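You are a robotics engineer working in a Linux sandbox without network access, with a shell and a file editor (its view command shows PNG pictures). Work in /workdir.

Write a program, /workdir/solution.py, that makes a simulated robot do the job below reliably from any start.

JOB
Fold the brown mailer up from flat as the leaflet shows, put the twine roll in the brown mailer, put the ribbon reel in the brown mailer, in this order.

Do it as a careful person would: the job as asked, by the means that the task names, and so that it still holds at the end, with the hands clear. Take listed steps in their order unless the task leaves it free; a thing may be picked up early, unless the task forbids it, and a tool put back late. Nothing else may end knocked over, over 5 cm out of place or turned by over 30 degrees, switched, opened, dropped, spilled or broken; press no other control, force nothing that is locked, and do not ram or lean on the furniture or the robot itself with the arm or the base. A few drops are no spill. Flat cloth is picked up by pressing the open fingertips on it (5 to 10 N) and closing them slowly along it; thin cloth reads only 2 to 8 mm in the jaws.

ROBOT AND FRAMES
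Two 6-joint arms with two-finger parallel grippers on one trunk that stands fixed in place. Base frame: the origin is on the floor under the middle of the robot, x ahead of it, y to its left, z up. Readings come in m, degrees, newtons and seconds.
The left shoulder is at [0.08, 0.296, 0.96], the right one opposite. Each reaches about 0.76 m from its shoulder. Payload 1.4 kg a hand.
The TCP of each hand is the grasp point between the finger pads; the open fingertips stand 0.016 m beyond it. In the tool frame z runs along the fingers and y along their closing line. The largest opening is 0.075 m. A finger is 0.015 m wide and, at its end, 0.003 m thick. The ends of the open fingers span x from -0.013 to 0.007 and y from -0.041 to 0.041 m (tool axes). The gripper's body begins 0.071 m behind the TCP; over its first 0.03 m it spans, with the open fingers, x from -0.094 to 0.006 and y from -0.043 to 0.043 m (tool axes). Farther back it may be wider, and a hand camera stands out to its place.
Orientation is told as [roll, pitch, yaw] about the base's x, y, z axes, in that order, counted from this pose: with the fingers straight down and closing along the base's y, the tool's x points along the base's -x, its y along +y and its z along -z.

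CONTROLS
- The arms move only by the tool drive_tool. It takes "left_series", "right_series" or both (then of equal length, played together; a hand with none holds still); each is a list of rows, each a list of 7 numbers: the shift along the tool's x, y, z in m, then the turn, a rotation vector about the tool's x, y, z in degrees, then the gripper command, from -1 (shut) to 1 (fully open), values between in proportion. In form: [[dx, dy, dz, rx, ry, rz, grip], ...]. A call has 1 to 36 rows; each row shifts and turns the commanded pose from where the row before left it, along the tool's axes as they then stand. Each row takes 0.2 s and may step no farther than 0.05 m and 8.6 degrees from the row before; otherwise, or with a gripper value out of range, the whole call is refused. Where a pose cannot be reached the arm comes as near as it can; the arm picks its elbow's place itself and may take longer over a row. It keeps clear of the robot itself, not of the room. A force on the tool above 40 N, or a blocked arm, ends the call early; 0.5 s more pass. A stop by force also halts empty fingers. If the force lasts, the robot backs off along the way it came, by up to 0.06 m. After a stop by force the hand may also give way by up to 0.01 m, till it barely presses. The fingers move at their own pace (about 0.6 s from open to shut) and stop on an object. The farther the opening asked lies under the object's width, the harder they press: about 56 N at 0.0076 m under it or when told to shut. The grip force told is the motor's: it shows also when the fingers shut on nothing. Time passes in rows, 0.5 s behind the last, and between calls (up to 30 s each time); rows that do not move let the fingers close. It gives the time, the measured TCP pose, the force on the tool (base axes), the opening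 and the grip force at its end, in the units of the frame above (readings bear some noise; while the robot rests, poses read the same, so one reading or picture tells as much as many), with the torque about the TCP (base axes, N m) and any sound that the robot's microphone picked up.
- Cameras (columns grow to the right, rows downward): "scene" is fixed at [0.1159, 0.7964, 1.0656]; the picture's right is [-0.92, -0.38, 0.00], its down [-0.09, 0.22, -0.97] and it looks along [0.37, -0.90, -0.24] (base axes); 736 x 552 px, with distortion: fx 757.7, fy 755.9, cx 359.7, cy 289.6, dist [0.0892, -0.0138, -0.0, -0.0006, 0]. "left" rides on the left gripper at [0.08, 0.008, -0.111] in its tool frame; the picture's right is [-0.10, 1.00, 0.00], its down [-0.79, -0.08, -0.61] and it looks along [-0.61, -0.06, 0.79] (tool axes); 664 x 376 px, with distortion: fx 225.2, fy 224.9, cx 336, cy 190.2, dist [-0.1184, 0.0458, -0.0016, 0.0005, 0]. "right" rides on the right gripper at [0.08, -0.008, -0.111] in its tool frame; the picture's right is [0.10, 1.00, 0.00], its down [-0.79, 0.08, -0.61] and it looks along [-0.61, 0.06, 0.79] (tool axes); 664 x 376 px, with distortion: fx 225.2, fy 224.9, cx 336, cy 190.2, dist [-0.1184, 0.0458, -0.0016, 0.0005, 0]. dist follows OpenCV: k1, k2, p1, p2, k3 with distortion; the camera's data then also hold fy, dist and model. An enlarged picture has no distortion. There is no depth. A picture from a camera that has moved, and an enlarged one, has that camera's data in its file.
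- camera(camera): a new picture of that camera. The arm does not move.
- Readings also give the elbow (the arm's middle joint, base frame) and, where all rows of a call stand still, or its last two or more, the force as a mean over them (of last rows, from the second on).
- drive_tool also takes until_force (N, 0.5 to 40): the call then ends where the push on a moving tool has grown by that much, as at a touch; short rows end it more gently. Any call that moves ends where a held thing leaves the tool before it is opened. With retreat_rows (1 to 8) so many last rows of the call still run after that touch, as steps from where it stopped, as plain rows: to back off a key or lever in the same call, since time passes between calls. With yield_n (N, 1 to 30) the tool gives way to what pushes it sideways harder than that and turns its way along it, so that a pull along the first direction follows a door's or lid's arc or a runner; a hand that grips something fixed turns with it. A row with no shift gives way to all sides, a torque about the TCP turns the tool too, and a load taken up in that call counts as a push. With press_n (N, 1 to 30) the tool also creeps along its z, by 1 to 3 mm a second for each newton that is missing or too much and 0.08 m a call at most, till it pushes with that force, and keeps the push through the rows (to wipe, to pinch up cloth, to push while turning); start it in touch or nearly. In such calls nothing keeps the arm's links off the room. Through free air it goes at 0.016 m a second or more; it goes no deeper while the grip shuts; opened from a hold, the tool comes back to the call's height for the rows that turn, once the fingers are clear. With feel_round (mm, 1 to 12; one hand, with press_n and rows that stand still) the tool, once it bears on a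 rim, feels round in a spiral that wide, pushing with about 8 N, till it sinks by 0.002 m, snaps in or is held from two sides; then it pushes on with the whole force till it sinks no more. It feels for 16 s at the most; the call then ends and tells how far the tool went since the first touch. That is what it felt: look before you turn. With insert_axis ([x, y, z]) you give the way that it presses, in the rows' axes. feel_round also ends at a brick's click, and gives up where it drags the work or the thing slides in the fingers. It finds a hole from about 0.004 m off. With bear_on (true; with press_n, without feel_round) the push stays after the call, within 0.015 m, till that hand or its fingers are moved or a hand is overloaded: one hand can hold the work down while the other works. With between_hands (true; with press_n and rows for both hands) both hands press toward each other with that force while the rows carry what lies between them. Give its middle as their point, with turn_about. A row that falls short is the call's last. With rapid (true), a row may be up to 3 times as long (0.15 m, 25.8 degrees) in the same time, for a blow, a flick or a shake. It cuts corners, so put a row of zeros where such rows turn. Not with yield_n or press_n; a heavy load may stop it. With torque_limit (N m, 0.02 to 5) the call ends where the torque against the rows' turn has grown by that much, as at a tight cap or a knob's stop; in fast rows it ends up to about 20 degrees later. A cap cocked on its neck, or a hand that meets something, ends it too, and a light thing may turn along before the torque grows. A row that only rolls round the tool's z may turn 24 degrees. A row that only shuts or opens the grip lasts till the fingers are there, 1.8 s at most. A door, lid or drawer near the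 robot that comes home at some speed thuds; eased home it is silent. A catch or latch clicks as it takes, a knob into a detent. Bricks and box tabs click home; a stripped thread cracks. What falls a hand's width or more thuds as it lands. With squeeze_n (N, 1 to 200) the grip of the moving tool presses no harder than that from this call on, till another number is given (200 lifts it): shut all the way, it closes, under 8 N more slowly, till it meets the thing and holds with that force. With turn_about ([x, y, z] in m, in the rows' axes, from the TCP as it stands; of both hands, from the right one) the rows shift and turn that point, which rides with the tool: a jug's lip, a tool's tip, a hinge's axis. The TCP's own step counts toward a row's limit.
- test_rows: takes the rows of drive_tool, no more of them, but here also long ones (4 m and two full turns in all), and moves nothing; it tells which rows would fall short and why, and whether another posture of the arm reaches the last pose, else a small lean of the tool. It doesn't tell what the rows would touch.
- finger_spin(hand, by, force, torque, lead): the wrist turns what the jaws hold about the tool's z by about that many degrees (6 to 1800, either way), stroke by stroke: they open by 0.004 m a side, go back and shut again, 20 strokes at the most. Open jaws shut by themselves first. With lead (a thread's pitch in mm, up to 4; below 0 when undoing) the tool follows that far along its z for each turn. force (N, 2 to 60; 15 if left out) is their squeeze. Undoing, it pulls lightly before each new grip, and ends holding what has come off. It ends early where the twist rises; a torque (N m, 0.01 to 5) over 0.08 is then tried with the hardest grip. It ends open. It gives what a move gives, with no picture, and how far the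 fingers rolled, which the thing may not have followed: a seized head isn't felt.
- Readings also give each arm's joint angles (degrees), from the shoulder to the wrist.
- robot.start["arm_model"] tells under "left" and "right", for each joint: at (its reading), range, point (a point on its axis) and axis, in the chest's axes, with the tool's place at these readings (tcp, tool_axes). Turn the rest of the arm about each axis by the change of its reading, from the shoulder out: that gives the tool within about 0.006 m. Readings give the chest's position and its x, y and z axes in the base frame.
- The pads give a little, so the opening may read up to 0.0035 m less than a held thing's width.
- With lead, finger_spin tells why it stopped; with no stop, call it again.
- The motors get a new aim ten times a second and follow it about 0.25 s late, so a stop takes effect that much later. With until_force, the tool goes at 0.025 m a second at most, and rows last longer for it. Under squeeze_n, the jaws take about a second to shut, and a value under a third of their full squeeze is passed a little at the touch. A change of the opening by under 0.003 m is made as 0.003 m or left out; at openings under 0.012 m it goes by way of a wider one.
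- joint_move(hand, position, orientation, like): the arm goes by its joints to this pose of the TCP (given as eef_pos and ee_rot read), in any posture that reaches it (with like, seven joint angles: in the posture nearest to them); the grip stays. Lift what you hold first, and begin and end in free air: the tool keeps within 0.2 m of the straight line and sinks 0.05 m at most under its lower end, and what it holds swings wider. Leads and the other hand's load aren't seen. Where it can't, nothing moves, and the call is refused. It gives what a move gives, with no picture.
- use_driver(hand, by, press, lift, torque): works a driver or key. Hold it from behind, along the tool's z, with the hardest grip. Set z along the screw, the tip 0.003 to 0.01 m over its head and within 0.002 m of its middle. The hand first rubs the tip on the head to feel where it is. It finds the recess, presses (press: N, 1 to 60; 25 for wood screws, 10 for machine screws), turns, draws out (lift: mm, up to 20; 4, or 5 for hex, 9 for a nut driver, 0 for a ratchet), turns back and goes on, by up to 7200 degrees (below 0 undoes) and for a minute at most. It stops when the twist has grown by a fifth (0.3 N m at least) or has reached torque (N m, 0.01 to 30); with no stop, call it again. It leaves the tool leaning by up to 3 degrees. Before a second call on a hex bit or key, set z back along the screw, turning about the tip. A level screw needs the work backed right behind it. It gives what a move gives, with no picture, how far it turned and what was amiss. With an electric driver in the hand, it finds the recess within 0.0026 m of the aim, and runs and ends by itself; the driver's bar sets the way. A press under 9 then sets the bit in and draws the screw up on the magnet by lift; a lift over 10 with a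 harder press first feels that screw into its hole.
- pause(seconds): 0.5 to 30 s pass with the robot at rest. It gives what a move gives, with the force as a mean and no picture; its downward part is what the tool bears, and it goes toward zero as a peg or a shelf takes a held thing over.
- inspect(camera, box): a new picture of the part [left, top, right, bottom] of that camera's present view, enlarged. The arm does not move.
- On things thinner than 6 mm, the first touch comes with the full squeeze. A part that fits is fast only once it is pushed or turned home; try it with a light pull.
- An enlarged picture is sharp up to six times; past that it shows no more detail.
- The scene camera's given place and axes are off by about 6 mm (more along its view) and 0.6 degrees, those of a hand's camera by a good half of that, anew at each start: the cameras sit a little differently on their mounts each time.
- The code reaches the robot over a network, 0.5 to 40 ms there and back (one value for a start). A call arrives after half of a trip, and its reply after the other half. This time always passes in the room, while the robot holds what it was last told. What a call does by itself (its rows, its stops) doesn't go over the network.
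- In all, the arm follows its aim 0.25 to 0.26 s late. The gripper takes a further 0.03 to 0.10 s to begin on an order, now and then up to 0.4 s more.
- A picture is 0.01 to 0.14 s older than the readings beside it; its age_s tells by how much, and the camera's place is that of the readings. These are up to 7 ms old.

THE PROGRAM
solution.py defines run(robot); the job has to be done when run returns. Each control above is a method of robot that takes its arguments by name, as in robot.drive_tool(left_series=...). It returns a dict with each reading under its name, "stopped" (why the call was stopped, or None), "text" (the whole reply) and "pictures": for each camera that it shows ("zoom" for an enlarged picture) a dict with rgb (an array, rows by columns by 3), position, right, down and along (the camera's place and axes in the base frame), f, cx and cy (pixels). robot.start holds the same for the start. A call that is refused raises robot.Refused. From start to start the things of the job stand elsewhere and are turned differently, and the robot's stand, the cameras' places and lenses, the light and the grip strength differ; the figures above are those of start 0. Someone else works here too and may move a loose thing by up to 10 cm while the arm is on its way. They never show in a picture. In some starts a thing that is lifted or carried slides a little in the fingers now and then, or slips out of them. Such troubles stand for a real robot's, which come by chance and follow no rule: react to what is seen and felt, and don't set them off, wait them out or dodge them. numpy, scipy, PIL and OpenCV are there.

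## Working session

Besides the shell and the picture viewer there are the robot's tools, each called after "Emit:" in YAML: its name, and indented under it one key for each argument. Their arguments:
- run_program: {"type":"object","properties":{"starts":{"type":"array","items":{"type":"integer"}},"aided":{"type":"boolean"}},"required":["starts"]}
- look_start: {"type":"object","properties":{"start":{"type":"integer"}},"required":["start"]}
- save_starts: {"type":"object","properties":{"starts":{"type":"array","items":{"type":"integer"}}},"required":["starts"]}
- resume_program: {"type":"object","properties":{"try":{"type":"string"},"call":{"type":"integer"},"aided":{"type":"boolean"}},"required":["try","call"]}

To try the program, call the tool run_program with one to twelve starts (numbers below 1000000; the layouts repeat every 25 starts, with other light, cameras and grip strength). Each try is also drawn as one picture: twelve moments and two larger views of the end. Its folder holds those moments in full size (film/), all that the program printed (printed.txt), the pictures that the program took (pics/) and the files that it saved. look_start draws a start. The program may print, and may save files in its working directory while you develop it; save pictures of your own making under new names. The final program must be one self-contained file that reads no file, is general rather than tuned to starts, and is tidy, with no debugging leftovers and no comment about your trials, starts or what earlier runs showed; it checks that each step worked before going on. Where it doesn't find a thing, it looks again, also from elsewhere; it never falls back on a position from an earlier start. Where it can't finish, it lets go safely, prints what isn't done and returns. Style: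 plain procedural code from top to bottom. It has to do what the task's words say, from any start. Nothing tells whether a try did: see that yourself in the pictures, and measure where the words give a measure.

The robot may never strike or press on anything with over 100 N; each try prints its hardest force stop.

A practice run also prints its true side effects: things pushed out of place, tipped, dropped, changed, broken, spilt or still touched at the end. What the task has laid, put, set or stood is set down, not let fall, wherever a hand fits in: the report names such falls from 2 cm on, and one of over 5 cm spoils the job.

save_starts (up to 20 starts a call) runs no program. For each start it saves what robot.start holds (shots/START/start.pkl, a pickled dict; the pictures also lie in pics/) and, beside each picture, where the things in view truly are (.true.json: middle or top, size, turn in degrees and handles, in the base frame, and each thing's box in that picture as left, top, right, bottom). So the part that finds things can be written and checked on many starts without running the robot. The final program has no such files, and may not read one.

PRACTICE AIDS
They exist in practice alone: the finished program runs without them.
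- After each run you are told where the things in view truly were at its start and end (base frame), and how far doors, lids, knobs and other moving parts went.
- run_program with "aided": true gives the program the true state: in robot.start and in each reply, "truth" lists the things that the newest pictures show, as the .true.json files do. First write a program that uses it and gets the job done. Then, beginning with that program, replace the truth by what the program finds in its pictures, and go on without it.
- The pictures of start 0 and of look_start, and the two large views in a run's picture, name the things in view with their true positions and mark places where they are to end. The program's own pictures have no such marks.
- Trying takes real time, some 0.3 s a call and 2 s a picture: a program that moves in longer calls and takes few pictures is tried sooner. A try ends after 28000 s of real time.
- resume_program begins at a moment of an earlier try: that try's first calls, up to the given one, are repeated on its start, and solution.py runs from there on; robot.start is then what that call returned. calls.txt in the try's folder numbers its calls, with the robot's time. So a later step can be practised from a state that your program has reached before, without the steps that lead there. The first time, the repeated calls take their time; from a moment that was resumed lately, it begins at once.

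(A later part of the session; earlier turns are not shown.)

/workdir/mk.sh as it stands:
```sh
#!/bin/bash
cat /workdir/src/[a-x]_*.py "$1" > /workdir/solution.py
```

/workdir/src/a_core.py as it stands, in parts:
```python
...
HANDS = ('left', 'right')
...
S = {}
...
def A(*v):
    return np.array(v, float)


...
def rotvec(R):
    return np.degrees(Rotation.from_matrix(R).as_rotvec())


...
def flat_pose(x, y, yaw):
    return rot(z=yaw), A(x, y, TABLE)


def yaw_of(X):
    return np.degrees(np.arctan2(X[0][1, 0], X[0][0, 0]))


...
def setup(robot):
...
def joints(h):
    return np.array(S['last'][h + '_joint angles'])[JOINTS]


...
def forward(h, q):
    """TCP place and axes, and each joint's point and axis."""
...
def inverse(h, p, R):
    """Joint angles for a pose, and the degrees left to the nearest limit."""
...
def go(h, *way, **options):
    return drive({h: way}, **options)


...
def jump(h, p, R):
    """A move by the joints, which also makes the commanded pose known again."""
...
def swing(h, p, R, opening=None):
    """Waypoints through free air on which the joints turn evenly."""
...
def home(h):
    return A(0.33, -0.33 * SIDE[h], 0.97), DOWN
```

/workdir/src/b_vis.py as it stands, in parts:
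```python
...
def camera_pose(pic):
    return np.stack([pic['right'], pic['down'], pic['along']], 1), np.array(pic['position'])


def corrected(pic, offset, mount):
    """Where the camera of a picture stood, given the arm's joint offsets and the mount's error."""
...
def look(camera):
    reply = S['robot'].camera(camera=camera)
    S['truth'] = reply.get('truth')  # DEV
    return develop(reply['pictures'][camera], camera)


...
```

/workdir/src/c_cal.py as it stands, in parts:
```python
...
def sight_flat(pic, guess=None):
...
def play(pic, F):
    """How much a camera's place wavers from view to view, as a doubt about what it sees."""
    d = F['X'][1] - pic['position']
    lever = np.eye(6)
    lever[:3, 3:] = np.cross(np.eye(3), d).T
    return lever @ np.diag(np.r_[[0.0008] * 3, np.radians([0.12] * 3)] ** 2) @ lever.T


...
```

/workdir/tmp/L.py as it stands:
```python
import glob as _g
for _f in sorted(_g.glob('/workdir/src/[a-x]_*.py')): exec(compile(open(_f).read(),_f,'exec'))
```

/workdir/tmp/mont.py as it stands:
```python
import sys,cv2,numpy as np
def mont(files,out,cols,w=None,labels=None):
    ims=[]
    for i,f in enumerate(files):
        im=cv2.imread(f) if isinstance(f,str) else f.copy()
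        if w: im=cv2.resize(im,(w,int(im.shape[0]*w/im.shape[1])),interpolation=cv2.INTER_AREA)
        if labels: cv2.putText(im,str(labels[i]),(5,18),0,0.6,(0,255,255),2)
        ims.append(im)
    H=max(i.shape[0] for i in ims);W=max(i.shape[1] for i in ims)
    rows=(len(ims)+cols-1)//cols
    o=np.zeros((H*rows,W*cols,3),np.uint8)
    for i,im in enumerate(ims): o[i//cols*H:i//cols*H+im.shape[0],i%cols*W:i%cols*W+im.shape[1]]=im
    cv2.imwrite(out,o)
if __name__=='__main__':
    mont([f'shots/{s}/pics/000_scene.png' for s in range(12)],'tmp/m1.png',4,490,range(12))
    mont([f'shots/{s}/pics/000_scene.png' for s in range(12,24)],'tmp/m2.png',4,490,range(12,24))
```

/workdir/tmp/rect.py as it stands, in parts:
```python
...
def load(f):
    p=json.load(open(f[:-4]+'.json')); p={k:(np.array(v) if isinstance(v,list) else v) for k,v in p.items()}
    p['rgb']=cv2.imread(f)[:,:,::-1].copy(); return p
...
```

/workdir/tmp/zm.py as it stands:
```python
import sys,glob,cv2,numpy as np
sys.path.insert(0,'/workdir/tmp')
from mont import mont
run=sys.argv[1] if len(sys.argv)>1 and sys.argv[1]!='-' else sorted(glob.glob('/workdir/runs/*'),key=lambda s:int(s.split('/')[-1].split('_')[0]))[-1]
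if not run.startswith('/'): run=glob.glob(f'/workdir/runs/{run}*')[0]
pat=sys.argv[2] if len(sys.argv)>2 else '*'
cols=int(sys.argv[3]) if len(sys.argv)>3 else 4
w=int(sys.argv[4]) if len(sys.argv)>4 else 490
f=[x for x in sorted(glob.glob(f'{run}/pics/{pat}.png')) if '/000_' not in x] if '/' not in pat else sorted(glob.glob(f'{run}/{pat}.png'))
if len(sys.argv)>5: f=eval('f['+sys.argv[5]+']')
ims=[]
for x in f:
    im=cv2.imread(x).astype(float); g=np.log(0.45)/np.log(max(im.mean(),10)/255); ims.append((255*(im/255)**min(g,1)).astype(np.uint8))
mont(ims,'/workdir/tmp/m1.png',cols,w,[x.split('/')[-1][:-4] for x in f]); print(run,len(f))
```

Emit:
run_program:
  starts: [9,17,11]

```text
start 9: the program ran to its end; ended at 228 s after 151 calls; force stops 0; side effects: none; picture: runs/028_start9/film.png
truly, at the start (base frame, m): brown mailer middle [0.409, 0.026, 0.741], turned -8.0 degrees; twine roll middle [0.496, 0.342, 0.759], turned -33.0 degrees; brown mailer inside top [0.409, 0.03, 0.743], turned -8.0 degrees; ribbon reel middle [0.649, -0.199, 0.75], turned -120.0 degrees; brown mailer left back ear middle [0.313, 0.117, 0.741], turned to 0.0 degrees (shut 90.0, open 0.0); brown mailer left lid wing middle [0.335, 0.193, 0.741], turned to 0.0 degrees (shut 90.0, open 0.0); brown mailer left outer wall middle [0.295, 0.042, 0.741], turned to -0.0 degrees (shut 90.0, open 0.0); brown mailer left wall top middle [0.265, 0.047, 0.741], turned to -0.0 degrees (shut 90.0, open 0.0); brown mailer left inner wall middle [0.237, 0.051, 0.741], turned to -0.0 degrees (shut 90.0, open 0.0); brown mailer back wall middle [0.42, 0.104, 0.741], turned to -0.0 degrees (shut 90.0, open 0.0); brown mailer lid middle [0.43, 0.179, 0.741], turned to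 -0.0 degrees (shut 90.0, open 0.0); brown mailer left front ear middle [0.292, -0.034, 0.741], turned to -0.0 degrees (shut 90.0, open 0.0); brown mailer tuck flap middle [0.441, 0.251, 0.741], turned to -0.0 degrees (shut 90.0, open 0.0); brown mailer front wall middle [0.398, -0.051, 0.741], turned to 0.0 degrees (shut 90.0, open 0.0); brown mailer right lid wing middle [0.526, 0.167, 0.741], turned to 0.0 degrees (shut 90.0, open 0.0); brown mailer right back ear middle [0.526, 0.087, 0.741], turned to 0.0 degrees (shut 90.0, open 0.0)
truly, at the end (base frame, m): brown mailer middle [0.409, 0.026, 0.741], turned -8.0 degrees; twine roll middle [0.496, 0.342, 0.759], turned -33.0 degrees; brown mailer inside top [0.409, 0.03, 0.743], turned -8.0 degrees; ribbon reel middle [0.649, -0.199, 0.75], turned -120.0 degrees; brown mailer tuck flap middle [0.441, 0.251, 0.741], turned to -0.0 degrees (shut 90.0, open 0.0); brown mailer left lid wing middle [0.335, 0.193, 0.741], turned to 0.0 degrees (shut 90.0, open 0.0); brown mailer lid middle [0.43, 0.179, 0.741], turned to -0.0 degrees (shut 90.0, open 0.0); brown mailer left back ear middle [0.313, 0.117, 0.741], turned to 0.0 degrees (shut 90.0, open 0.0); brown mailer back wall middle [0.42, 0.104, 0.741], turned to -0.0 degrees (shut 90.0, open 0.0); brown mailer right lid wing middle [0.526, 0.167, 0.741], turned to 0.0 degrees (shut 90.0, open 0.0); brown mailer front wall middle [0.398, -0.051, 0.741], turned to 0.0 degrees (shut 90.0, open 0.0); brown mailer left outer wall middle [0.295, 0.042, 0.741], turned to -0.0 degrees (shut 90.0, open 0.0); brown mailer left wall top middle [0.265, 0.047, 0.741], turned to -0.0 degrees (shut 90.0, open 0.0); wooden tray middle [0.465, 0.595, 0.754], turned -90.0 degrees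; brown mailer left front ear middle [0.292, -0.034, 0.741], turned to -0.0 degrees (shut 90.0, open 0.0); brown mailer left inner wall middle [0.237, 0.051, 0.741], turned to -0.0 degrees (shut 90.0, open 0.0)
truly, parts that move: brown mailer left back ear turns from 90 (shut) to 0 (open) degrees: 0 at the start, 0 to 0 on the way, 0 at the end; brown mailer left lid wing turns from 90 (shut) to 0 (open) degrees: 0 at the start, 0 to 0 on the way, 0 at the end; brown mailer left outer wall turns from 90 (shut) to 0 (open) degrees: -0 at the start, -0 to -0 on the way, -0 at the end; brown mailer left wall top turns from 90 (shut) to 0 (open) degrees: -0 at the start, -0 to -0 on the way, -0 at the end; brown mailer left inner wall turns from 90 (shut) to 0 (open) degrees: -0 at the start, -0 to -0 on the way, -0 at the end; brown mailer back wall turns from 90 (shut) to 0 (open) degrees: -0 at the start, -0 to -0 on the way, -0 at the end; brown mailer lid turns from 90 (shut) to 0 (open) degrees: -0 at the start, -0 to -0 on the way, -0 at the end; brown mailer left front ear turns from 90 (shut) to 0 (open) degrees: -0 at the start, -0 to -0 on the way, -0 at the end

start 17: the program ran to its end; ended at 242 s after 150 calls; force stops 0; side effects: none; picture: runs/028_start17/film.png
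truly, at the start (base frame, m): brown mailer middle [0.495, 0.081, 0.741], turned -3.0 degrees; twine roll middle [0.437, 0.431, 0.759], turned -49.0 degrees; brown mailer inside top [0.495, 0.085, 0.743], turned -3.0 degrees; ribbon reel middle [0.555, -0.203, 0.75], turned 149.0 degrees; brown mailer left inner wall middle [0.322, 0.091, 0.741], turned to -0.0 degrees (shut 90.0, open 0.0); brown mailer left wall top middle [0.351, 0.089, 0.741], turned to -0.0 degrees (shut 90.0, open 0.0); brown mailer left back ear middle [0.393, 0.164, 0.741], turned to 0.0 degrees (shut 90.0, open 0.0); brown mailer left outer wall middle [0.38, 0.088, 0.741], turned to -0.0 degrees (shut 90.0, open 0.0); brown mailer left lid wing middle [0.408, 0.241, 0.741], turned to 0.0 degrees (shut 90.0, open 0.0); brown mailer left front ear middle [0.384, 0.011, 0.741], turned to -0.0 degrees (shut 90.0, open 0.0); brown mailer back wall middle [0.5, 0.159, 0.741], turned to -0.0 degrees (shut 90.0, open 0.0); brown mailer lid middle [0.504, 0.235, 0.741], turned to -0.0 degrees (shut 90.0, open 0.0); brown mailer front wall middle [0.491, 0.003, 0.741], turned to 0.0 degrees (shut 90.0, open 0.0); brown mailer tuck flap middle [0.508, 0.308, 0.741], turned to -0.0 degrees (shut 90.0, open 0.0); brown mailer right lid wing middle [0.6, 0.23, 0.741], turned to 0.0 degrees (shut 90.0, open 0.0); brown mailer right back ear middle [0.607, 0.151, 0.741], turned to 0.0 degrees (shut 90.0, open 0.0)
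truly, at the end (base frame, m): brown mailer middle [0.495, 0.081, 0.741], turned -3.0 degrees; twine roll middle [0.437, 0.431, 0.759], turned -49.0 degrees; brown mailer inside top [0.495, 0.085, 0.743], turned -3.0 degrees; ribbon reel middle [0.555, -0.203, 0.75], turned 149.0 degrees; brown mailer left lid wing middle [0.408, 0.241, 0.741], turned to 0.0 degrees (shut 90.0, open 0.0); brown mailer tuck flap middle [0.508, 0.308, 0.741], turned to -0.0 degrees (shut 90.0, open 0.0); brown mailer left back ear middle [0.393, 0.164, 0.741], turned to 0.0 degrees (shut 90.0, open 0.0); brown mailer lid middle [0.504, 0.235, 0.741], turned to -0.0 degrees (shut 90.0, open 0.0); brown mailer left inner wall middle [0.322, 0.091, 0.741], turned to -0.0 degrees (shut 90.0, open 0.0); brown mailer back wall middle [0.5, 0.159, 0.741], turned to -0.0 degrees (shut 90.0, open 0.0); brown mailer left wall top middle [0.351, 0.089, 0.741], turned to -0.0 degrees (shut 90.0, open 0.0); brown mailer left outer wall middle [0.38, 0.088, 0.741], turned to -0.0 degrees (shut 90.0, open 0.0); brown mailer right lid wing middle [0.6, 0.23, 0.741], turned to 0.0 degrees (shut 90.0, open 0.0); brown mailer left front ear middle [0.384, 0.011, 0.741], turned to -0.0 degrees (shut 90.0, open 0.0); brown mailer right back ear middle [0.607, 0.151, 0.741], turned to 0.0 degrees (shut 90.0, open 0.0); wooden tray middle [0.465, 0.645, 0.754], turned -90.0 degrees
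truly, parts that move: brown mailer left inner wall turns from 90 (shut) to 0 (open) degrees: -0 at the start, -0 to -0 on the way, -0 at the end; brown mailer left wall top turns from 90 (shut) to 0 (open) degrees: -0 at the start, -0 to -0 on the way, -0 at the end; brown mailer left back ear turns from 90 (shut) to 0 (open) degrees: 0 at the start, 0 to 0 on the way, 0 at the end; brown mailer left outer wall turns from 90 (shut) to 0 (open) degrees: -0 at the start, -0 to -0 on the way, -0 at the end; brown mailer left lid wing turns from 90 (shut) to 0 (open) degrees: 0 at the start, 0 to 0 on the way, 0 at the end; brown mailer left front ear turns from 90 (shut) to 0 (open) degrees: -0 at the start, -0 to -0 on the way, -0 at the end; brown mailer back wall turns from 90 (shut) to 0 (open) degrees: -0 at the start, -0 to -0 on the way, -0 at the end; brown mailer lid turns from 90 (shut) to 0 (open) degrees: -0 at the start, -0 to -0 on the way, -0 at the end

start 11: the program ran to its end; ended at 255 s after 151 calls; force stops 0; side effects: none; picture: runs/028_start11/film.png
truly, at the start (base frame, m): brown mailer middle [0.358, -0.084, 0.741], turned -109.0 degrees; twine roll middle [0.346, 0.263, 0.759], turned -31.0 degrees; brown mailer inside top [0.362, -0.085, 0.743], turned -109.0 degrees; ribbon reel middle [0.344, -0.329, 0.75], turned -43.0 degrees; brown mailer left front ear middle [0.32, 0.042, 0.741], turned to -0.0 degrees (shut 90.0, open 0.0); brown mailer left wall top middle [0.404, 0.053, 0.741], turned to -0.0 degrees (shut 90.0, open 0.0); brown mailer left outer wall middle [0.395, 0.025, 0.741], turned to -0.0 degrees (shut 90.0, open 0.0); brown mailer left inner wall middle [0.414, 0.081, 0.741], turned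 to -0.0 degrees (shut 90.0, open 0.0); brown mailer front wall middle [0.284, -0.059, 0.741], turned to 0.0 degrees (shut 90.0, open 0.0); brown mailer right wall top middle [0.311, -0.221, 0.741], turned to -0.0 degrees (shut 90.0, open 0.0); brown mailer right outer wall middle [0.321, -0.193, 0.741], turned to -0.0 degrees (shut 90.0, open 0.0); brown mailer right inner wall middle [0.302, -0.248, 0.741], turned to -0.0 degrees (shut 90.0, open 0.0); brown mailer left back ear middle [0.465, -0.007, 0.741], turned to 0.0 degrees (shut 90.0, open 0.0); brown mailer right back ear middle [0.396, -0.21, 0.741], turned to 0.0 degrees (shut 90.0, open 0.0); brown mailer right front ear middle [0.251, -0.161, 0.741], turned to -0.0 degrees (shut 90.0, open 0.0); brown mailer right lid wing middle [0.474, -0.225, 0.741], turned to 0.0 degrees (shut 90.0, open 0.0)
truly, at the end (base frame, m): brown mailer middle [0.358, -0.084, 0.741], turned -109.0 degrees; twine roll middle [0.346, 0.263, 0.759], turned -31.0 degrees; brown mailer inside top [0.362, -0.085, 0.743], turned -109.0 degrees; ribbon reel middle [0.344, -0.329, 0.75], turned -43.0 degrees; brown mailer right inner wall middle [0.302, -0.248, 0.741], turned to -0.0 degrees (shut 90.0, open 0.0); brown mailer right wall top middle [0.311, -0.221, 0.741], turned to -0.0 degrees (shut 90.0, open 0.0); brown mailer right back ear middle [0.396, -0.21, 0.741], turned to 0.0 degrees (shut 90.0, open 0.0); brown mailer right outer wall middle [0.321, -0.193, 0.741], turned to -0.0 degrees (shut 90.0, open 0.0); brown mailer right lid wing middle [0.474, -0.225, 0.741], turned to 0.0 degrees (shut 90.0, open 0.0); wooden tray middle [0.415, 0.495, 0.754], turned -90.0 degrees; brown mailer right front ear middle [0.251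, -0.161, 0.741], turned to -0.0 degrees (shut 90.0, open 0.0); brown mailer back wall middle [0.432, -0.109, 0.741], turned to -0.0 degrees (shut 90.0, open 0.0); brown mailer lid middle [0.504, -0.133, 0.741], turned to -0.0 degrees (shut 90.0, open 0.0); brown mailer left inner wall middle [0.414, 0.081, 0.741], turned to -0.0 degrees (shut 90.0, open 0.0); brown mailer front wall middle [0.284, -0.059, 0.741], turned to 0.0 degrees (shut 90.0, open 0.0); brown mailer left wall top middle [0.404, 0.053, 0.741], turned to -0.0 degrees (shut 90.0, open 0.0)
truly, parts that move: brown mailer left front ear turns from 90 (shut) to 0 (open) degrees: -0 at the start, -0 to -0 on the way, -0 at the end; brown mailer left wall top turns from 90 (shut) to 0 (open) degrees: -0 at the start, -0 to -0 on the way, -0 at the end; brown mailer left outer wall turns from 90 (shut) to 0 (open) degrees: -0 at the start, -0 to -0 on the way, -0 at the end; brown mailer left inner wall turns from 90 (shut) to 0 (open) degrees: -0 at the start, -0 to -0 on the way, -0 at the end; brown mailer front wall turns from 90 (shut) to 0 (open) degrees: 0 at the start, 0 to 0 on the way, 0 at the end; brown mailer right wall top turns from 90 (shut) to 0 (open) degrees: -0 at the start, -0 to -0 on the way, -0 at the end; brown mailer right outer wall turns from 90 (shut) to 0 (open) degrees: -0 at the start, -0 to -0 on the way, -0 at the end; brown mailer right inner wall turns from 90 (shut) to 0 (open) degrees: -0 at the start, -0 to -0 on the way, -0 at the end
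```

```bash
cd /workdir; cat > tmp/u3.py <<'E'
exec(open('tmp/L.py').read())
def grav(h,q):
    P,Q,pts,axs=forward(h,q)
    ms=[(1.2,(pts[1]+pts[2])/2,1),(1.0,(pts[2]+pts[3])/2,2),(.45,pts[3]*.3+pts[4]*.7,3),(.4,pts[5],4),(.6,P+Q@A(-.04,0,-.085),5)]
    return np.array([sum(axs[j]@np.cross(c-pts[j],A(0,0,-9.8*m)) for m,c,k in ms if k>=j) for j in range(6)])
for s,X in ((9,flat_pose(.409,.026,-8)),(17,flat_pose(.495,.081,-3)),(11,flat_pose(.358,-.084,-109))):
  D=pickle.load(open(f'runs/028_start{s}/cal.pkl','rb')); S['arm']=D['arm']
  for h in HANDS:
    V=[(p,F) for p,F in D['views'] if F and p['camera']==h]
    Wt=[np.linalg.inv(np.linalg.cholesky(F['cov']+play(p,F))) for p,F in V]
    Q_=np.array([p['arms'][h][0] for p,F in V]); G=np.array([grav(h,q) for q in Q_]); sg=np.array([np.sign(inverse(h,*p['cmd'])[0]-q) for (p,F),q in zip(V,Q_)])
    feats={'none':0*G,'grav':G-G.mean(0),'play':np.tanh(G/.05),'dir':sg,'scale':(Q_-Q_.mean(0))/50}
    for use in (['none'],['grav'],['play'],['dir'],['scale'],['grav','play','dir']):
        def res(x,raw=False):
            out=[]; R,t=flat_pose(X[1][0]+x[12]/1000,X[1][1]+x[13]/1000,yaw_of(X)+x[14])
            for i,((pic,F),w) in enumerate(zip(V,Wt)):
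                dq=x[:6]+sum(x[15+6*k:21+6*k]*feats[u][i] for k,u in enumerate(use))
                Rc,tc=corrected(pic,dq,x[6:12]); Rp,tp=camera_pose(pic); Q=Rp@Rc.T
                e=np.r_[tp+Q@(t-tc)-F['X'][1],np.radians(rotvec(Q@R@F['X'][0].T))]
                out.append(np.r_[e[:3]*1000,np.degrees(e[3:])] if raw else w@e)
            if raw: return np.array(out)
            return np.r_[np.concatenate(out),x[:6]/3,x[6:9]/4,x[9:12]/.4,x[12:14]/.4,x[14]/.3,x[15:]/1]
        r=least_squares(res,np.zeros(15+6*len(use)),loss='soft_l1',f_scale=2.5); e=res(r.x,True)
        print(s,h,len(V),use,round(r.cost),e.std(0),r.x[15:] if use!=['none'] else r.x[:12])
E
python3 tmp/u3.py
```

```text
9 left 33 ['none'] 111 [1.13 1.36 0.97 0.26 0.27 0.2 ] [ 0.8   0.23  0.28 -1.24  1.41 -2.88 -4.61 -4.14  0.24 -0.28  0.35  0.49]
9 left 33 ['grav'] 84 [0.76 1.15 0.86 0.23 0.21 0.2 ] [ 0.    0.04  0.24  0.45 -0.25  0.64]
9 left 33 ['play'] 88 [0.8  1.29 0.92 0.24 0.21 0.18] [ 0.    0.04 -0.01  0.23 -0.08  0.67]
9 left 33 ['dir'] 92 [1.01 1.32 0.85 0.25 0.23 0.17] [-0.1  -0.05 -0.06 -0.11 -0.02 -0.03]
9 left 33 ['scale'] 86 [0.93 0.94 0.82 0.23 0.22 0.22] [-0.36 -0.56 -0.69 -0.6   0.17  0.02]
9 left 33 ['grav', 'play', 'dir'] 65 [0.61 1.06 0.77 0.23 0.2  0.16] [-0.    0.04  0.17  0.22 -0.33  0.02 -0.    0.03 -0.    0.15 -0.    0.5  -0.09 -0.06 -0.03 -0.01 -0.04 -0.01]
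9 right 36 ['none'] 207 [1.89 1.52 1.55 0.27 0.25 0.17] [-1.61  1.34 -0.88  4.96  0.84  4.87 -0.1  -1.49 -3.25  0.17  0.08  0.16]
9 right 36 ['grav'] 170 [1.63 1.2  1.39 0.27 0.26 0.17] [-0.    0.01  0.1   0.78 -0.88  0.36]
9 right 36 ['play'] 181 [1.61 1.34 1.52 0.27 0.21 0.17] [-0.    0.15 -0.12  0.4  -0.17  0.47]
9 right 36 ['dir'] 195 [1.77 1.56 1.52 0.29 0.23 0.15] [-0.06 -0.01 -0.01 -0.08  0.07 -0.05]
9 right 36 ['scale'] 171 [1.59 1.28 1.45 0.29 0.24 0.21] [-0.34 -0.41 -0.41 -0.58  0.38 -0.11]
9 right 36 ['grav', 'play', 'dir'] 162 [1.59 1.1  1.4  0.26 0.24 0.17] [ 0.    0.02  0.08  0.62 -0.95  0.02 -0.    0.16 -0.15  0.17  0.03  0.38 -0.04 -0.03  0.02  0.01 -0.01 -0.03]
17 left 36 ['none'] 117 [0.87 1.07 1.03 0.17 0.16 0.17] [ 0.61 -0.71  1.18 -3.05  1.32 -0.9   0.13 -4.31 -3.5  -0.18  0.34  0.27]
17 left 36 ['grav'] 95 [0.74 0.92 0.57 0.18 0.15 0.17] [ 0.    0.08  0.09  0.27 -0.01  1.4 ]
17 left 36 ['play'] 103 [0.82 1.   1.04 0.19 0.13 0.14] [-0.   -0.07  0.11  0.14 -0.03  0.8 ]
17 left 36 ['dir'] 116 [0.89 1.1  1.02 0.17 0.16 0.16] [-0.03  0.01  0.01  0.   -0.02  0.01]
17 left 36 ['scale'] 88 [0.77 0.85 0.67 0.17 0.15 0.17] [-0.11 -0.27 -0.71 -0.49  0.06 -0.02]
17 left 36 ['grav', 'play', 'dir'] 77 [0.67 0.86 0.51 0.21 0.14 0.13] [-0.    0.1   0.03  0.1  -0.49  0.04 -0.   -0.11  0.17  0.16  0.13  0.98 -0.02 -0.02  0.   -0.01 -0.    0.02]
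17 right 36 ['none'] 164 [1.62 1.38 0.98 0.22 0.15 0.18] [-0.7   0.96 -1.02  4.54  0.04  2.09  2.83  2.64  3.2  -0.45  0.04  0.02]
17 right 36 ['grav'] 146 [1.44 1.32 0.84 0.25 0.17 0.17] [-0.    0.   -0.01  0.81 -0.14  0.33]
17 right 36 ['play'] 156 [1.55 1.35 0.93 0.21 0.13 0.17] [-0.    0.1  -0.11  0.31  0.    0.38]
17 right 36 ['dir'] 160 [1.57 1.37 0.96 0.22 0.15 0.16] [-0.05 -0.    0.03 -0.01  0.   -0.03]
17 right 36 ['scale'] 137 [1.37 1.21 1.06 0.25 0.2  0.22] [-0.56  0.14  0.28 -0.18  0.   -0.06]
17 right 36 ['grav', 'play', 'dir'] 139 [1.37 1.24 0.87 0.23 0.17 0.16] [ 0.    0.01 -0.05  0.85 -0.59  0.02  0.    0.11 -0.15  0.    0.12  0.33 -0.05  0.01  0.03  0.02 -0.03 -0.04]
11 left 36 ['none'] 109 [1.17 1.22 0.99 0.13 0.2  0.17] [-0.8   0.75 -0.16  0.76 -1.02 -0.75 -0.94 -0.71  2.05 -0.08  0.19  0.19]
11 left 36 ['grav'] 79 [0.94 0.95 0.87 0.14 0.16 0.18] [-0.    0.02  0.2   0.57 -0.01  0.52]
11 left 36 ['play'] 89 [1.14 1.05 1.04 0.13 0.14 0.17] [ 0.    0.08 -0.03  0.27 -0.02  0.54]
11 left 36 ['dir'] 103 [1.1  1.23 1.02 0.14 0.17 0.16] [-0.04 -0.02 -0.01 -0.07 -0.04 -0.01]
11 left 36 ['scale'] 89 [1.09 1.01 0.89 0.15 0.16 0.19] [-0.27 -0.53 -0.51 -0.52  0.   -0.03]
11 left 36 ['grav', 'play', 'dir'] 74 [0.98 0.91 0.89 0.14 0.13 0.17] [-0.    0.02  0.18  0.47 -0.11  0.02 -0.    0.08 -0.04  0.08 -0.    0.39 -0.03 -0.02  0.02  0.03 -0.05 -0.01]
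11 right 36 ['none'] 82 [0.94 0.9  0.66 0.22 0.2  0.16] [-0.22 -0.17  0.57 -0.78 -0.01  0.55  1.79  0.99  5.36 -0.32 -0.2  -0.2 ]
11 right 36 ['grav'] 57 [0.64 0.76 0.56 0.21 0.12 0.16] [ 0.    0.05  0.12  0.46 -0.09  0.93]
11 right 36 ['play'] 57 [0.63 0.84 0.69 0.21 0.13 0.14] [-0.   -0.01  0.03  0.2  -0.01  0.83]
11 right 36 ['dir'] 79 [0.95 0.84 0.59 0.22 0.2  0.16] [-0.04  0.   -0.02 -0.03  0.02  0.02]
11 right 36 ['scale'] 63 [0.82 0.68 0.62 0.21 0.13 0.17] [-0.09 -0.44 -0.61 -0.64  0.05 -0.03]
11 right 36 ['grav', 'play', 'dir'] 43 [0.56 0.63 0.47 0.2  0.1  0.14] [-0.    0.04  0.09  0.25 -0.61  0.04  0.   -0.02  0.03  0.12  0.15  0.8  -0.02  0.02 -0.03 -0.03  0.   -0.  ]
```

```bash
cd /workdir; cat > tmp/u4.py <<'E'
exec(open('tmp/L.py').read())
D=pickle.load(open('runs/028_start9/cal.pkl','rb')); S['arm']=D['arm']; h='right'
S['offset']={h:A(-1.61,1.34,-0.88,4.96,0.84,4.87)}; S['mount']={h:A(-0.1,-1.49,-3.25,0.17,0.08,0.16)}; R,t=flat_pose(.409,.026,-8)
V=D['views']+pickle.load(open('runs/027_start9/cal.pkl','rb'))['views']
for pic,F in V:
    if pic['camera']!=h or not F: continue
    Rc,tc=corrected(pic,S['offset'][h],S['mount'][h]); Rp,tp=camera_pose(pic); Q=Rp@Rc.T
    q,(p,Rr),_=pic['arms'][h]; pf,Rf=forward(h,q)[:2]
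    print(np.round(q),F['hits'],(tp+Q@(t-tc)-F['X'][1])*1000,rotvec(Q@R@F['X'][0].T),'fk',(pf-p)*1000,'mount',Rr.T@(pic['told'][1]-p)*1000)
print(S['arm'][h])
E
python3 tmp/u4.py
```

```text
[43. 39. 72. 58. 92. 59.] 196 [7.82 1.91 1.78] [-0.19 -0.5   1.31] fk [-0.06  0.3  -0.17] mount [  80.55   -8.5  -110.89]
[ 48.  24.  87.  62. 100.  57.] 246 [8.23 2.36 0.37] [-0.14 -0.46  1.29] fk [ 0.16 -0.08  0.17] mount [  80.56   -8.54 -110.91]
[35. 40. 81. 47. 86. 46.] 169 [6.68 3.84 2.71] [-0.27 -0.37  1.52] fk [0.07 0.33 0.24] mount [  80.69   -8.37 -110.95]
[ 51.  20. 110.  30.  94.  -7.] 235 [ 8.18  1.04 -0.95] [ 0.07 -0.07  1.53] fk [0.47 0.2  0.14] mount [  81.16   -8.09 -110.96]
[ 38.  62.  37.  79.  81. -24.] 251 [ 0.69 -0.68 -6.27] [-1.05  0.72  1.55] fk [-0.38  0.08 -0.21] mount [  81.25   -8.11 -110.82]
[48. 30. 95. 45. 96. 49.] 221 [7.8  1.59 1.03] [-0.17 -0.36  1.49] fk [0.11 0.65 0.68] mount [  80.75   -8.16 -110.84]
[36. 48. 78. 29. 56. 19.] 158 [5.97 1.54 2.07] [-0.42 -0.1   1.73] fk [ 0.17 -0.11 -0.16] mount [  80.92   -8.44 -111.36]
[ 13.  35. 109.  17.  45.  33.] 170 [6.03 4.05 3.45] [-0.05 -0.11  1.62] fk [-0.51  0.34 -0.03] mount [  80.36   -8.54 -111.56]
[30. 49. 84. 19. 44. 38.] 152 [6.74 0.91 2.27] [-0.36 -0.17  1.55] fk [-0.31  0.49  0.18] mount [  80.94   -8.32 -111.08]
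[ 29.  46.  73.  57.  50. -28.] 231 [8.37 3.23 1.77] [-0.12 -0.23  1.57] fk [-0.09  0.24  0.18] mount [  81.02   -8.   -111.38]
[ 50.  47.  56.  82.  87. -44.] 220 [10.16  4.82  0.43] [-0.13 -0.35  1.22] fk [-0.11  0.57  0.72] mount [  81.15   -7.62 -110.94]
[ 52.  51.  66.  37. 103.  62.] 164 [6.59 0.43 0.56] [-0.38 -0.21  1.59] fk [-0.07  0.48  0.09] mount [  80.33   -8.91 -110.79]
[ 61.  46.  68.  53. 106.  43.] 211 [ 8.05 -0.1  -0.64] [-0.36 -0.19  1.51] fk [0.25 0.13 0.24] mount [  80.98   -8.61 -110.92]
[ 53.  47.  64.  59. 100.  71.] 221 [6.99 2.33 1.66] [-0.44 -0.57  1.72] fk [-0.23  0.43 -0.07] mount [  80.48   -8.56 -110.83]
[ -3.  13. 150. -20.  42.  21.] 182 [3.92 3.47 3.86] [ 0.31 -0.31  1.34] fk [-0.22  0.27  0.06] mount [  80.62   -8.16 -111.22]
[ 23.  28. 115.  10.  59.  44.] 168 [6.62 2.42 2.53] [-0.05 -0.24  1.43] fk [-0.29  0.35 -0.03] mount [  80.21   -8.49 -111.02]
[ 58.  64.  39.  72. 111.  18.] 208 [9.42 2.82 0.99] [-0.09 -0.3   1.36] fk [-0.12  0.39  0.55] mount [  81.21   -8.08 -110.96]
[34. 64. 49. 52. 48. 16.] 135 [6.06 1.59 1.76] [-0.44 -0.28  1.69] fk [-0.21 -0.02 -0.59] mount [  80.84   -8.37 -111.21]
[ 41.  39.  85.  39.  70. -22.] 235 [8.38 0.66 0.95] [-0.32 -0.07  1.37] fk [0.1  0.33 0.34] mount [  80.97   -7.63 -111.12]
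[ 38.  26. 110.  19.  66. -52.] 249 [6.64 2.07 0.63] [-0.34  0.18  1.76] fk [0.18 0.69 0.46] mount [  80.87   -8.06 -111.1 ]
[ 45.  28. 100.  35.  79. -37.] 244 [8.93 1.68 0.59] [-0.09 -0.07  1.48] fk [-0.33  0.17 -0.17] mount [  81.32   -7.83 -110.82]
[ 47.  12. 128.  18. 112.  71.] 194 [5.98 2.26 0.  ] [-0.03 -0.21  1.51] fk [ 0.    0.28 -0.04] mount [  80.5    -8.66 -110.74]
[ 47.  21. 102.  33.  88.  57.] 232 [ 7.4  -0.32  0.33] [-0.42 -0.46  1.42] fk [-0.45  0.32  0.2 ] mount [  80.59   -8.42 -110.97]
[ 46.  25. 100.  43.  98.  13.] 240 [7.19 3.56 0.77] [ 0.1  -0.27  1.64] fk [-0.29  0.36  0.21] mount [  81.07   -8.13 -110.65]
[ 32.  35. 103.  19.  46.  -1.] 200 [6.81 1.92 1.59] [-0.31 -0.1   1.72] fk [0.01 0.34 0.32] mount [  81.29   -8.23 -111.09]
[46. 45. 64. 59. 88. 66.] 207 [7.46 1.12 1.54] [-0.4  -0.38  1.36] fk [-0.25  0.4  -0.07] mount [  80.23   -8.76 -110.98]
[ 16.  32. 113.   7.  46.  15.] 191 [5.27 3.88 2.81] [-0.02 -0.05  1.69] fk [0.2  0.31 0.  ] mount [  80.7    -8.62 -111.29]
[ 21.   5. 137.   3.  70.  39.] 178 [4.56 3.25 0.84] [ 0.07 -0.27  1.46] fk [0.32 0.42 0.2 ] mount [  80.12   -8.68 -111.19]
[14. 34. 89. 68. 58.  0.] 203 [10.93  6.82  2.23] [ 0.32 -0.71  1.44] fk [-0.02  0.42  0.15] mount [  80.96   -8.52 -110.86]
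[ 62.  51.  62.  54. 111.  49.] 220 [6.72 1.4  0.22] [-0.35 -0.27  1.81] fk [0.23 0.06 0.01] mount [  80.82   -8.53 -111.  ]
[ 42.  20. 119.   6.  72.  26.] 199 [ 5.76  0.97 -0.62] [-0.38 -0.12  1.78] fk [0.43 0.35 0.27] mount [  80.94   -8.3  -111.13]
[ 55.  52.  61.  65.  90. -25.] 243 [10.65  2.85  0.85] [-0.13 -0.35  1.23] fk [ 0.4  -0.6   0.16] mount [  81.48   -7.91 -110.78]
[41. 30. 91. 44. 68.  5.] 230 [7.23 1.99 0.12] [-0.25 -0.35  1.64] fk [-0.23  0.19 -0.06] mount [  81.24   -8.4  -110.76]
[ 51.  44.  76.  33.  85. -33.] 192 [8.35 0.29 0.71] [-0.65  0.17  1.62] fk [0.31 0.02 0.15] mount [  81.03   -7.72 -110.92]
[ 33.  38. 112. -14.  59.  63.] 134 [4.81 1.77 0.73] [-0.39 -0.04  1.78] fk [-0.34  0.3  -0.19] mount [  80.29   -8.52 -111.42]
[ 19.  21. 136.  -6.  44.  34.] 188 [6.07 2.48 2.18] [-0.14 -0.08  1.84] fk [0.27 0.39 0.08] mount [  80.6    -8.17 -111.21]
[ 46.  24. 111.  14.  95.  49.] 211 [6.43 0.48 0.6 ] [-0.31 -0.53  1.68] fk [-0.14 -0.06 -0.44] mount [  80.63   -8.5  -111.19]
[22. 39. 99. 22. 49. 30.] 190 [6.14 3.71 2.64] [-0.12 -0.22  1.66] fk [-0.13 -0.02 -0.45] mount [  81.02   -8.69 -111.23]
[ 52.  31.  96.  30.  96. -42.] 223 [ 7.15  1.56 -0.53] [-0.25  0.03  1.49] fk [-0.34  0.36 -0.4 ] mount [  80.84   -7.53 -110.91]
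[ 32.  64.  35.  77.  61. -54.] 277 [-12.21  -8.79 -12.94] [-2.61  3.08  1.59] fk [-0.27  0.13 -0.02] mount [  81.3    -8.01 -110.14]
[ 53.  39.  80.  42. 102.   4.] 223 [8.4  1.95 0.41] [-0.03 -0.24  1.54] fk [-0.09  0.56  0.5 ] mount [  81.49   -8.37 -110.9 ]
[48. 43. 70. 55. 99. 82.] 176 [5.56 2.72 1.34] [-0.43 -0.4   1.62] fk [ 0.04 -0.26  0.37] mount [  79.95   -8.55 -111.01]
{'at': array([-30.71,  25.22,  79.78,  74.25,  90.8 , -30.7 ]), 'range': array([[-148.,  173.],
       [ -88.,  118.],
       [   2.,  175.],
       [ -88.,   88.],
       [   2.,  178.],
       [-118.,  118.]]), 'point': array([[ 0.06, -0.3 ,  0.92],
       [ 0.08, -0.31,  0.96],
       [ 0.17, -0.37,  1.2 ],
       [ 0.39, -0.5 ,  1.19],
       [ 0.43, -0.52,  1.12],
       [ 0.39, -0.5 ,  1.08]]), 'axis': array([[ 0.  ,  0.  ,  1.  ],
       [ 0.51,  0.86,  0.  ],
       [ 0.51,  0.86,  0.  ],
       [ 0.51,  0.86,  0.  ],
       [-0.86,  0.51, -0.01],
       [ 0.  , -0.02, -1.  ]]), 'p': array([ 0.35, -0.5 ,  0.95]), 'R': array([[-1.  ,  0.  ,  0.  ],
       [ 0.  ,  1.  , -0.02],
       [-0.  , -0.02, -1.  ]])}
```

```bash
cd /workdir; cat > tmp/e_cal3.py <<'E'

def run(robot):
    setup(robot); h='right'
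    for hh in HANDS: jump(hh,*home(hh))
    for q in (A(52,31,96,30,96,-42),A(32,64,35,77,61,-54),A(38,62,37,79,81,-24),A(35,55,55,65,65,-50),A(32,64,35,77,61,-54)):
        p,R=forward(h,q)[:2]
        go(h,*swing(h,p,R,0),step=.045,still=1)
        for k in range(2):
            pic=look(h); F=sight_flat(pic); print(joints(h),S['last']['right_ft_force'],F['X'][1]*1000,rotvec(F['X'][0]),F['hits'])
            S['last']=robot.pause(seconds=2)
        look('scene')
E
./mk.sh tmp/e_cal3.py
```

```text
(no output)
```

Emit:
run_program:
  starts: [9]

```text
start 9: the program crashed; ended at 7 s after 4 calls; force stops 0; side effects: none; picture: runs/029_start9/film.png
truly, at the start (base frame, m): brown mailer middle [0.409, 0.026, 0.741], turned -8.0 degrees; twine roll middle [0.496, 0.342, 0.759], turned -33.0 degrees; brown mailer inside top [0.409, 0.03, 0.743], turned -8.0 degrees; ribbon reel middle [0.649, -0.199, 0.75], turned -120.0 degrees; brown mailer left back ear middle [0.313, 0.117, 0.741], turned to 0.0 degrees (shut 90.0, open 0.0); brown mailer left lid wing middle [0.335, 0.193, 0.741], turned to 0.0 degrees (shut 90.0, open 0.0); brown mailer left outer wall middle [0.295, 0.042, 0.741], turned to -0.0 degrees (shut 90.0, open 0.0); brown mailer left wall top middle [0.265, 0.047, 0.741], turned to -0.0 degrees (shut 90.0, open 0.0); brown mailer left inner wall middle [0.237, 0.051, 0.741], turned to -0.0 degrees (shut 90.0, open 0.0); brown mailer back wall middle [0.42, 0.104, 0.741], turned to -0.0 degrees (shut 90.0, open 0.0); brown mailer lid middle [0.43, 0.179, 0.741], turned to -0.0 degrees (shut 90.0, open 0.0); brown mailer left front ear middle [0.292, -0.034, 0.741], turned to -0.0 degrees (shut 90.0, open 0.0); brown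 mailer tuck flap middle [0.441, 0.251, 0.741], turned to -0.0 degrees (shut 90.0, open 0.0); brown mailer front wall middle [0.398, -0.051, 0.741], turned to 0.0 degrees (shut 90.0, open 0.0); brown mailer right lid wing middle [0.526, 0.167, 0.741], turned to 0.0 degrees (shut 90.0, open 0.0); brown mailer right back ear middle [0.526, 0.087, 0.741], turned to 0.0 degrees (shut 90.0, open 0.0)
truly, at the end (base frame, m): brown mailer middle [0.409, 0.026, 0.741], turned -8.0 degrees; twine roll middle [0.496, 0.342, 0.759], turned -33.0 degrees; brown mailer inside top [0.409, 0.03, 0.743], turned -8.0 degrees; ribbon reel middle [0.649, -0.199, 0.75], turned -120.0 degrees; brown mailer front wall middle [0.398, -0.051, 0.741], turned to 0.0 degrees (shut 90.0, open 0.0); brown mailer left front ear middle [0.292, -0.034, 0.741], turned to -0.0 degrees (shut 90.0, open 0.0); brown mailer left outer wall middle [0.295, 0.042, 0.741], turned to -0.0 degrees (shut 90.0, open 0.0); brown mailer back wall middle [0.42, 0.104, 0.741], turned to -0.0 degrees (shut 90.0, open 0.0); brown mailer left wall top middle [0.265, 0.047, 0.741], turned to -0.0 degrees (shut 90.0, open 0.0); brown mailer left back ear middle [0.313, 0.117, 0.741], turned to 0.0 degrees (shut 90.0, open 0.0); brown mailer right front ear middle [0.504, -0.064, 0.741], turned to -0.0 degrees (shut 90.0, open 0.0); brown mailer right outer wall middle [0.523, 0.01, 0.741], turned to -0.0 degrees (shut 90.0, open 0.0); brown mailer left inner wall middle [0.237, 0.051, 0.741], turned to -0.0 degrees (shut 90.0, open 0.0); brown mailer right back ear middle [0.526, 0.087, 0.741], turned to 0.0 degrees (shut 90.0, open 0.0); brown mailer right wall top middle [0.552, 0.006, 0.741], turned to -0.0 degrees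 (shut 90.0, open 0.0); brown mailer lid middle [0.43, 0.179, 0.741], turned to -0.0 degrees (shut 90.0, open 0.0)
truly, parts that move: brown mailer left back ear turns from 90 (shut) to 0 (open) degrees: 0 at the start, 0 to 0 on the way, 0 at the end; brown mailer left lid wing turns from 90 (shut) to 0 (open) degrees: 0 at the start, 0 to 0 on the way, 0 at the end; brown mailer left outer wall turns from 90 (shut) to 0 (open) degrees: -0 at the start, -0 to -0 on the way, -0 at the end; brown mailer left wall top turns from 90 (shut) to 0 (open) degrees: -0 at the start, -0 to -0 on the way, -0 at the end; brown mailer left inner wall turns from 90 (shut) to 0 (open) degrees: -0 at the start, -0 to -0 on the way, -0 at the end; brown mailer back wall turns from 90 (shut) to 0 (open) degrees: -0 at the start, -0 to -0 on the way, -0 at the end; brown mailer lid turns from 90 (shut) to 0 (open) degrees: -0 at the start, -0 to -0 on the way, -0 at the end; brown mailer left front ear turns from 90 (shut) to 0 (open) degrees: -0 at the start, -0 to -0 on the way, -0 at the end
Traceback (most recent call last):
  File "solution.py", line 657, in run
    pic=look(h); F=sight_flat(pic); print(joints(h),S['last']['right_ft_force'],F['X'][1]*1000,rotvec(F['X'][0]),F['hits'])
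                                                                                ~^^^^^
TypeError: 'NoneType' object is not subscriptable
```

```bash
cd /workdir; python3 tmp/zm.py - '*scene' 3 640
```

```text
Traceback (most recent call last):
  File "/workdir/tmp/zm.py", line 14, in <module>
    mont(ims,'/workdir/tmp/m1.png',cols,w,[x.split('/')[-1][:-4] for x in f]); print(run,len(f))
    ~~~~^^^^^^^^^^^^^^^^^^^^^^^^^^^^^^^^^^^^^^^^^^^^^^^^^^^^^^^^^^^^^^^^^^^^^
  File "/workdir/tmp/mont.py", line 9, in mont
    H=max(i.shape[0] for i in ims);W=max(i.shape[1] for i in ims)
ValueError: max() iterable argument is empty
```

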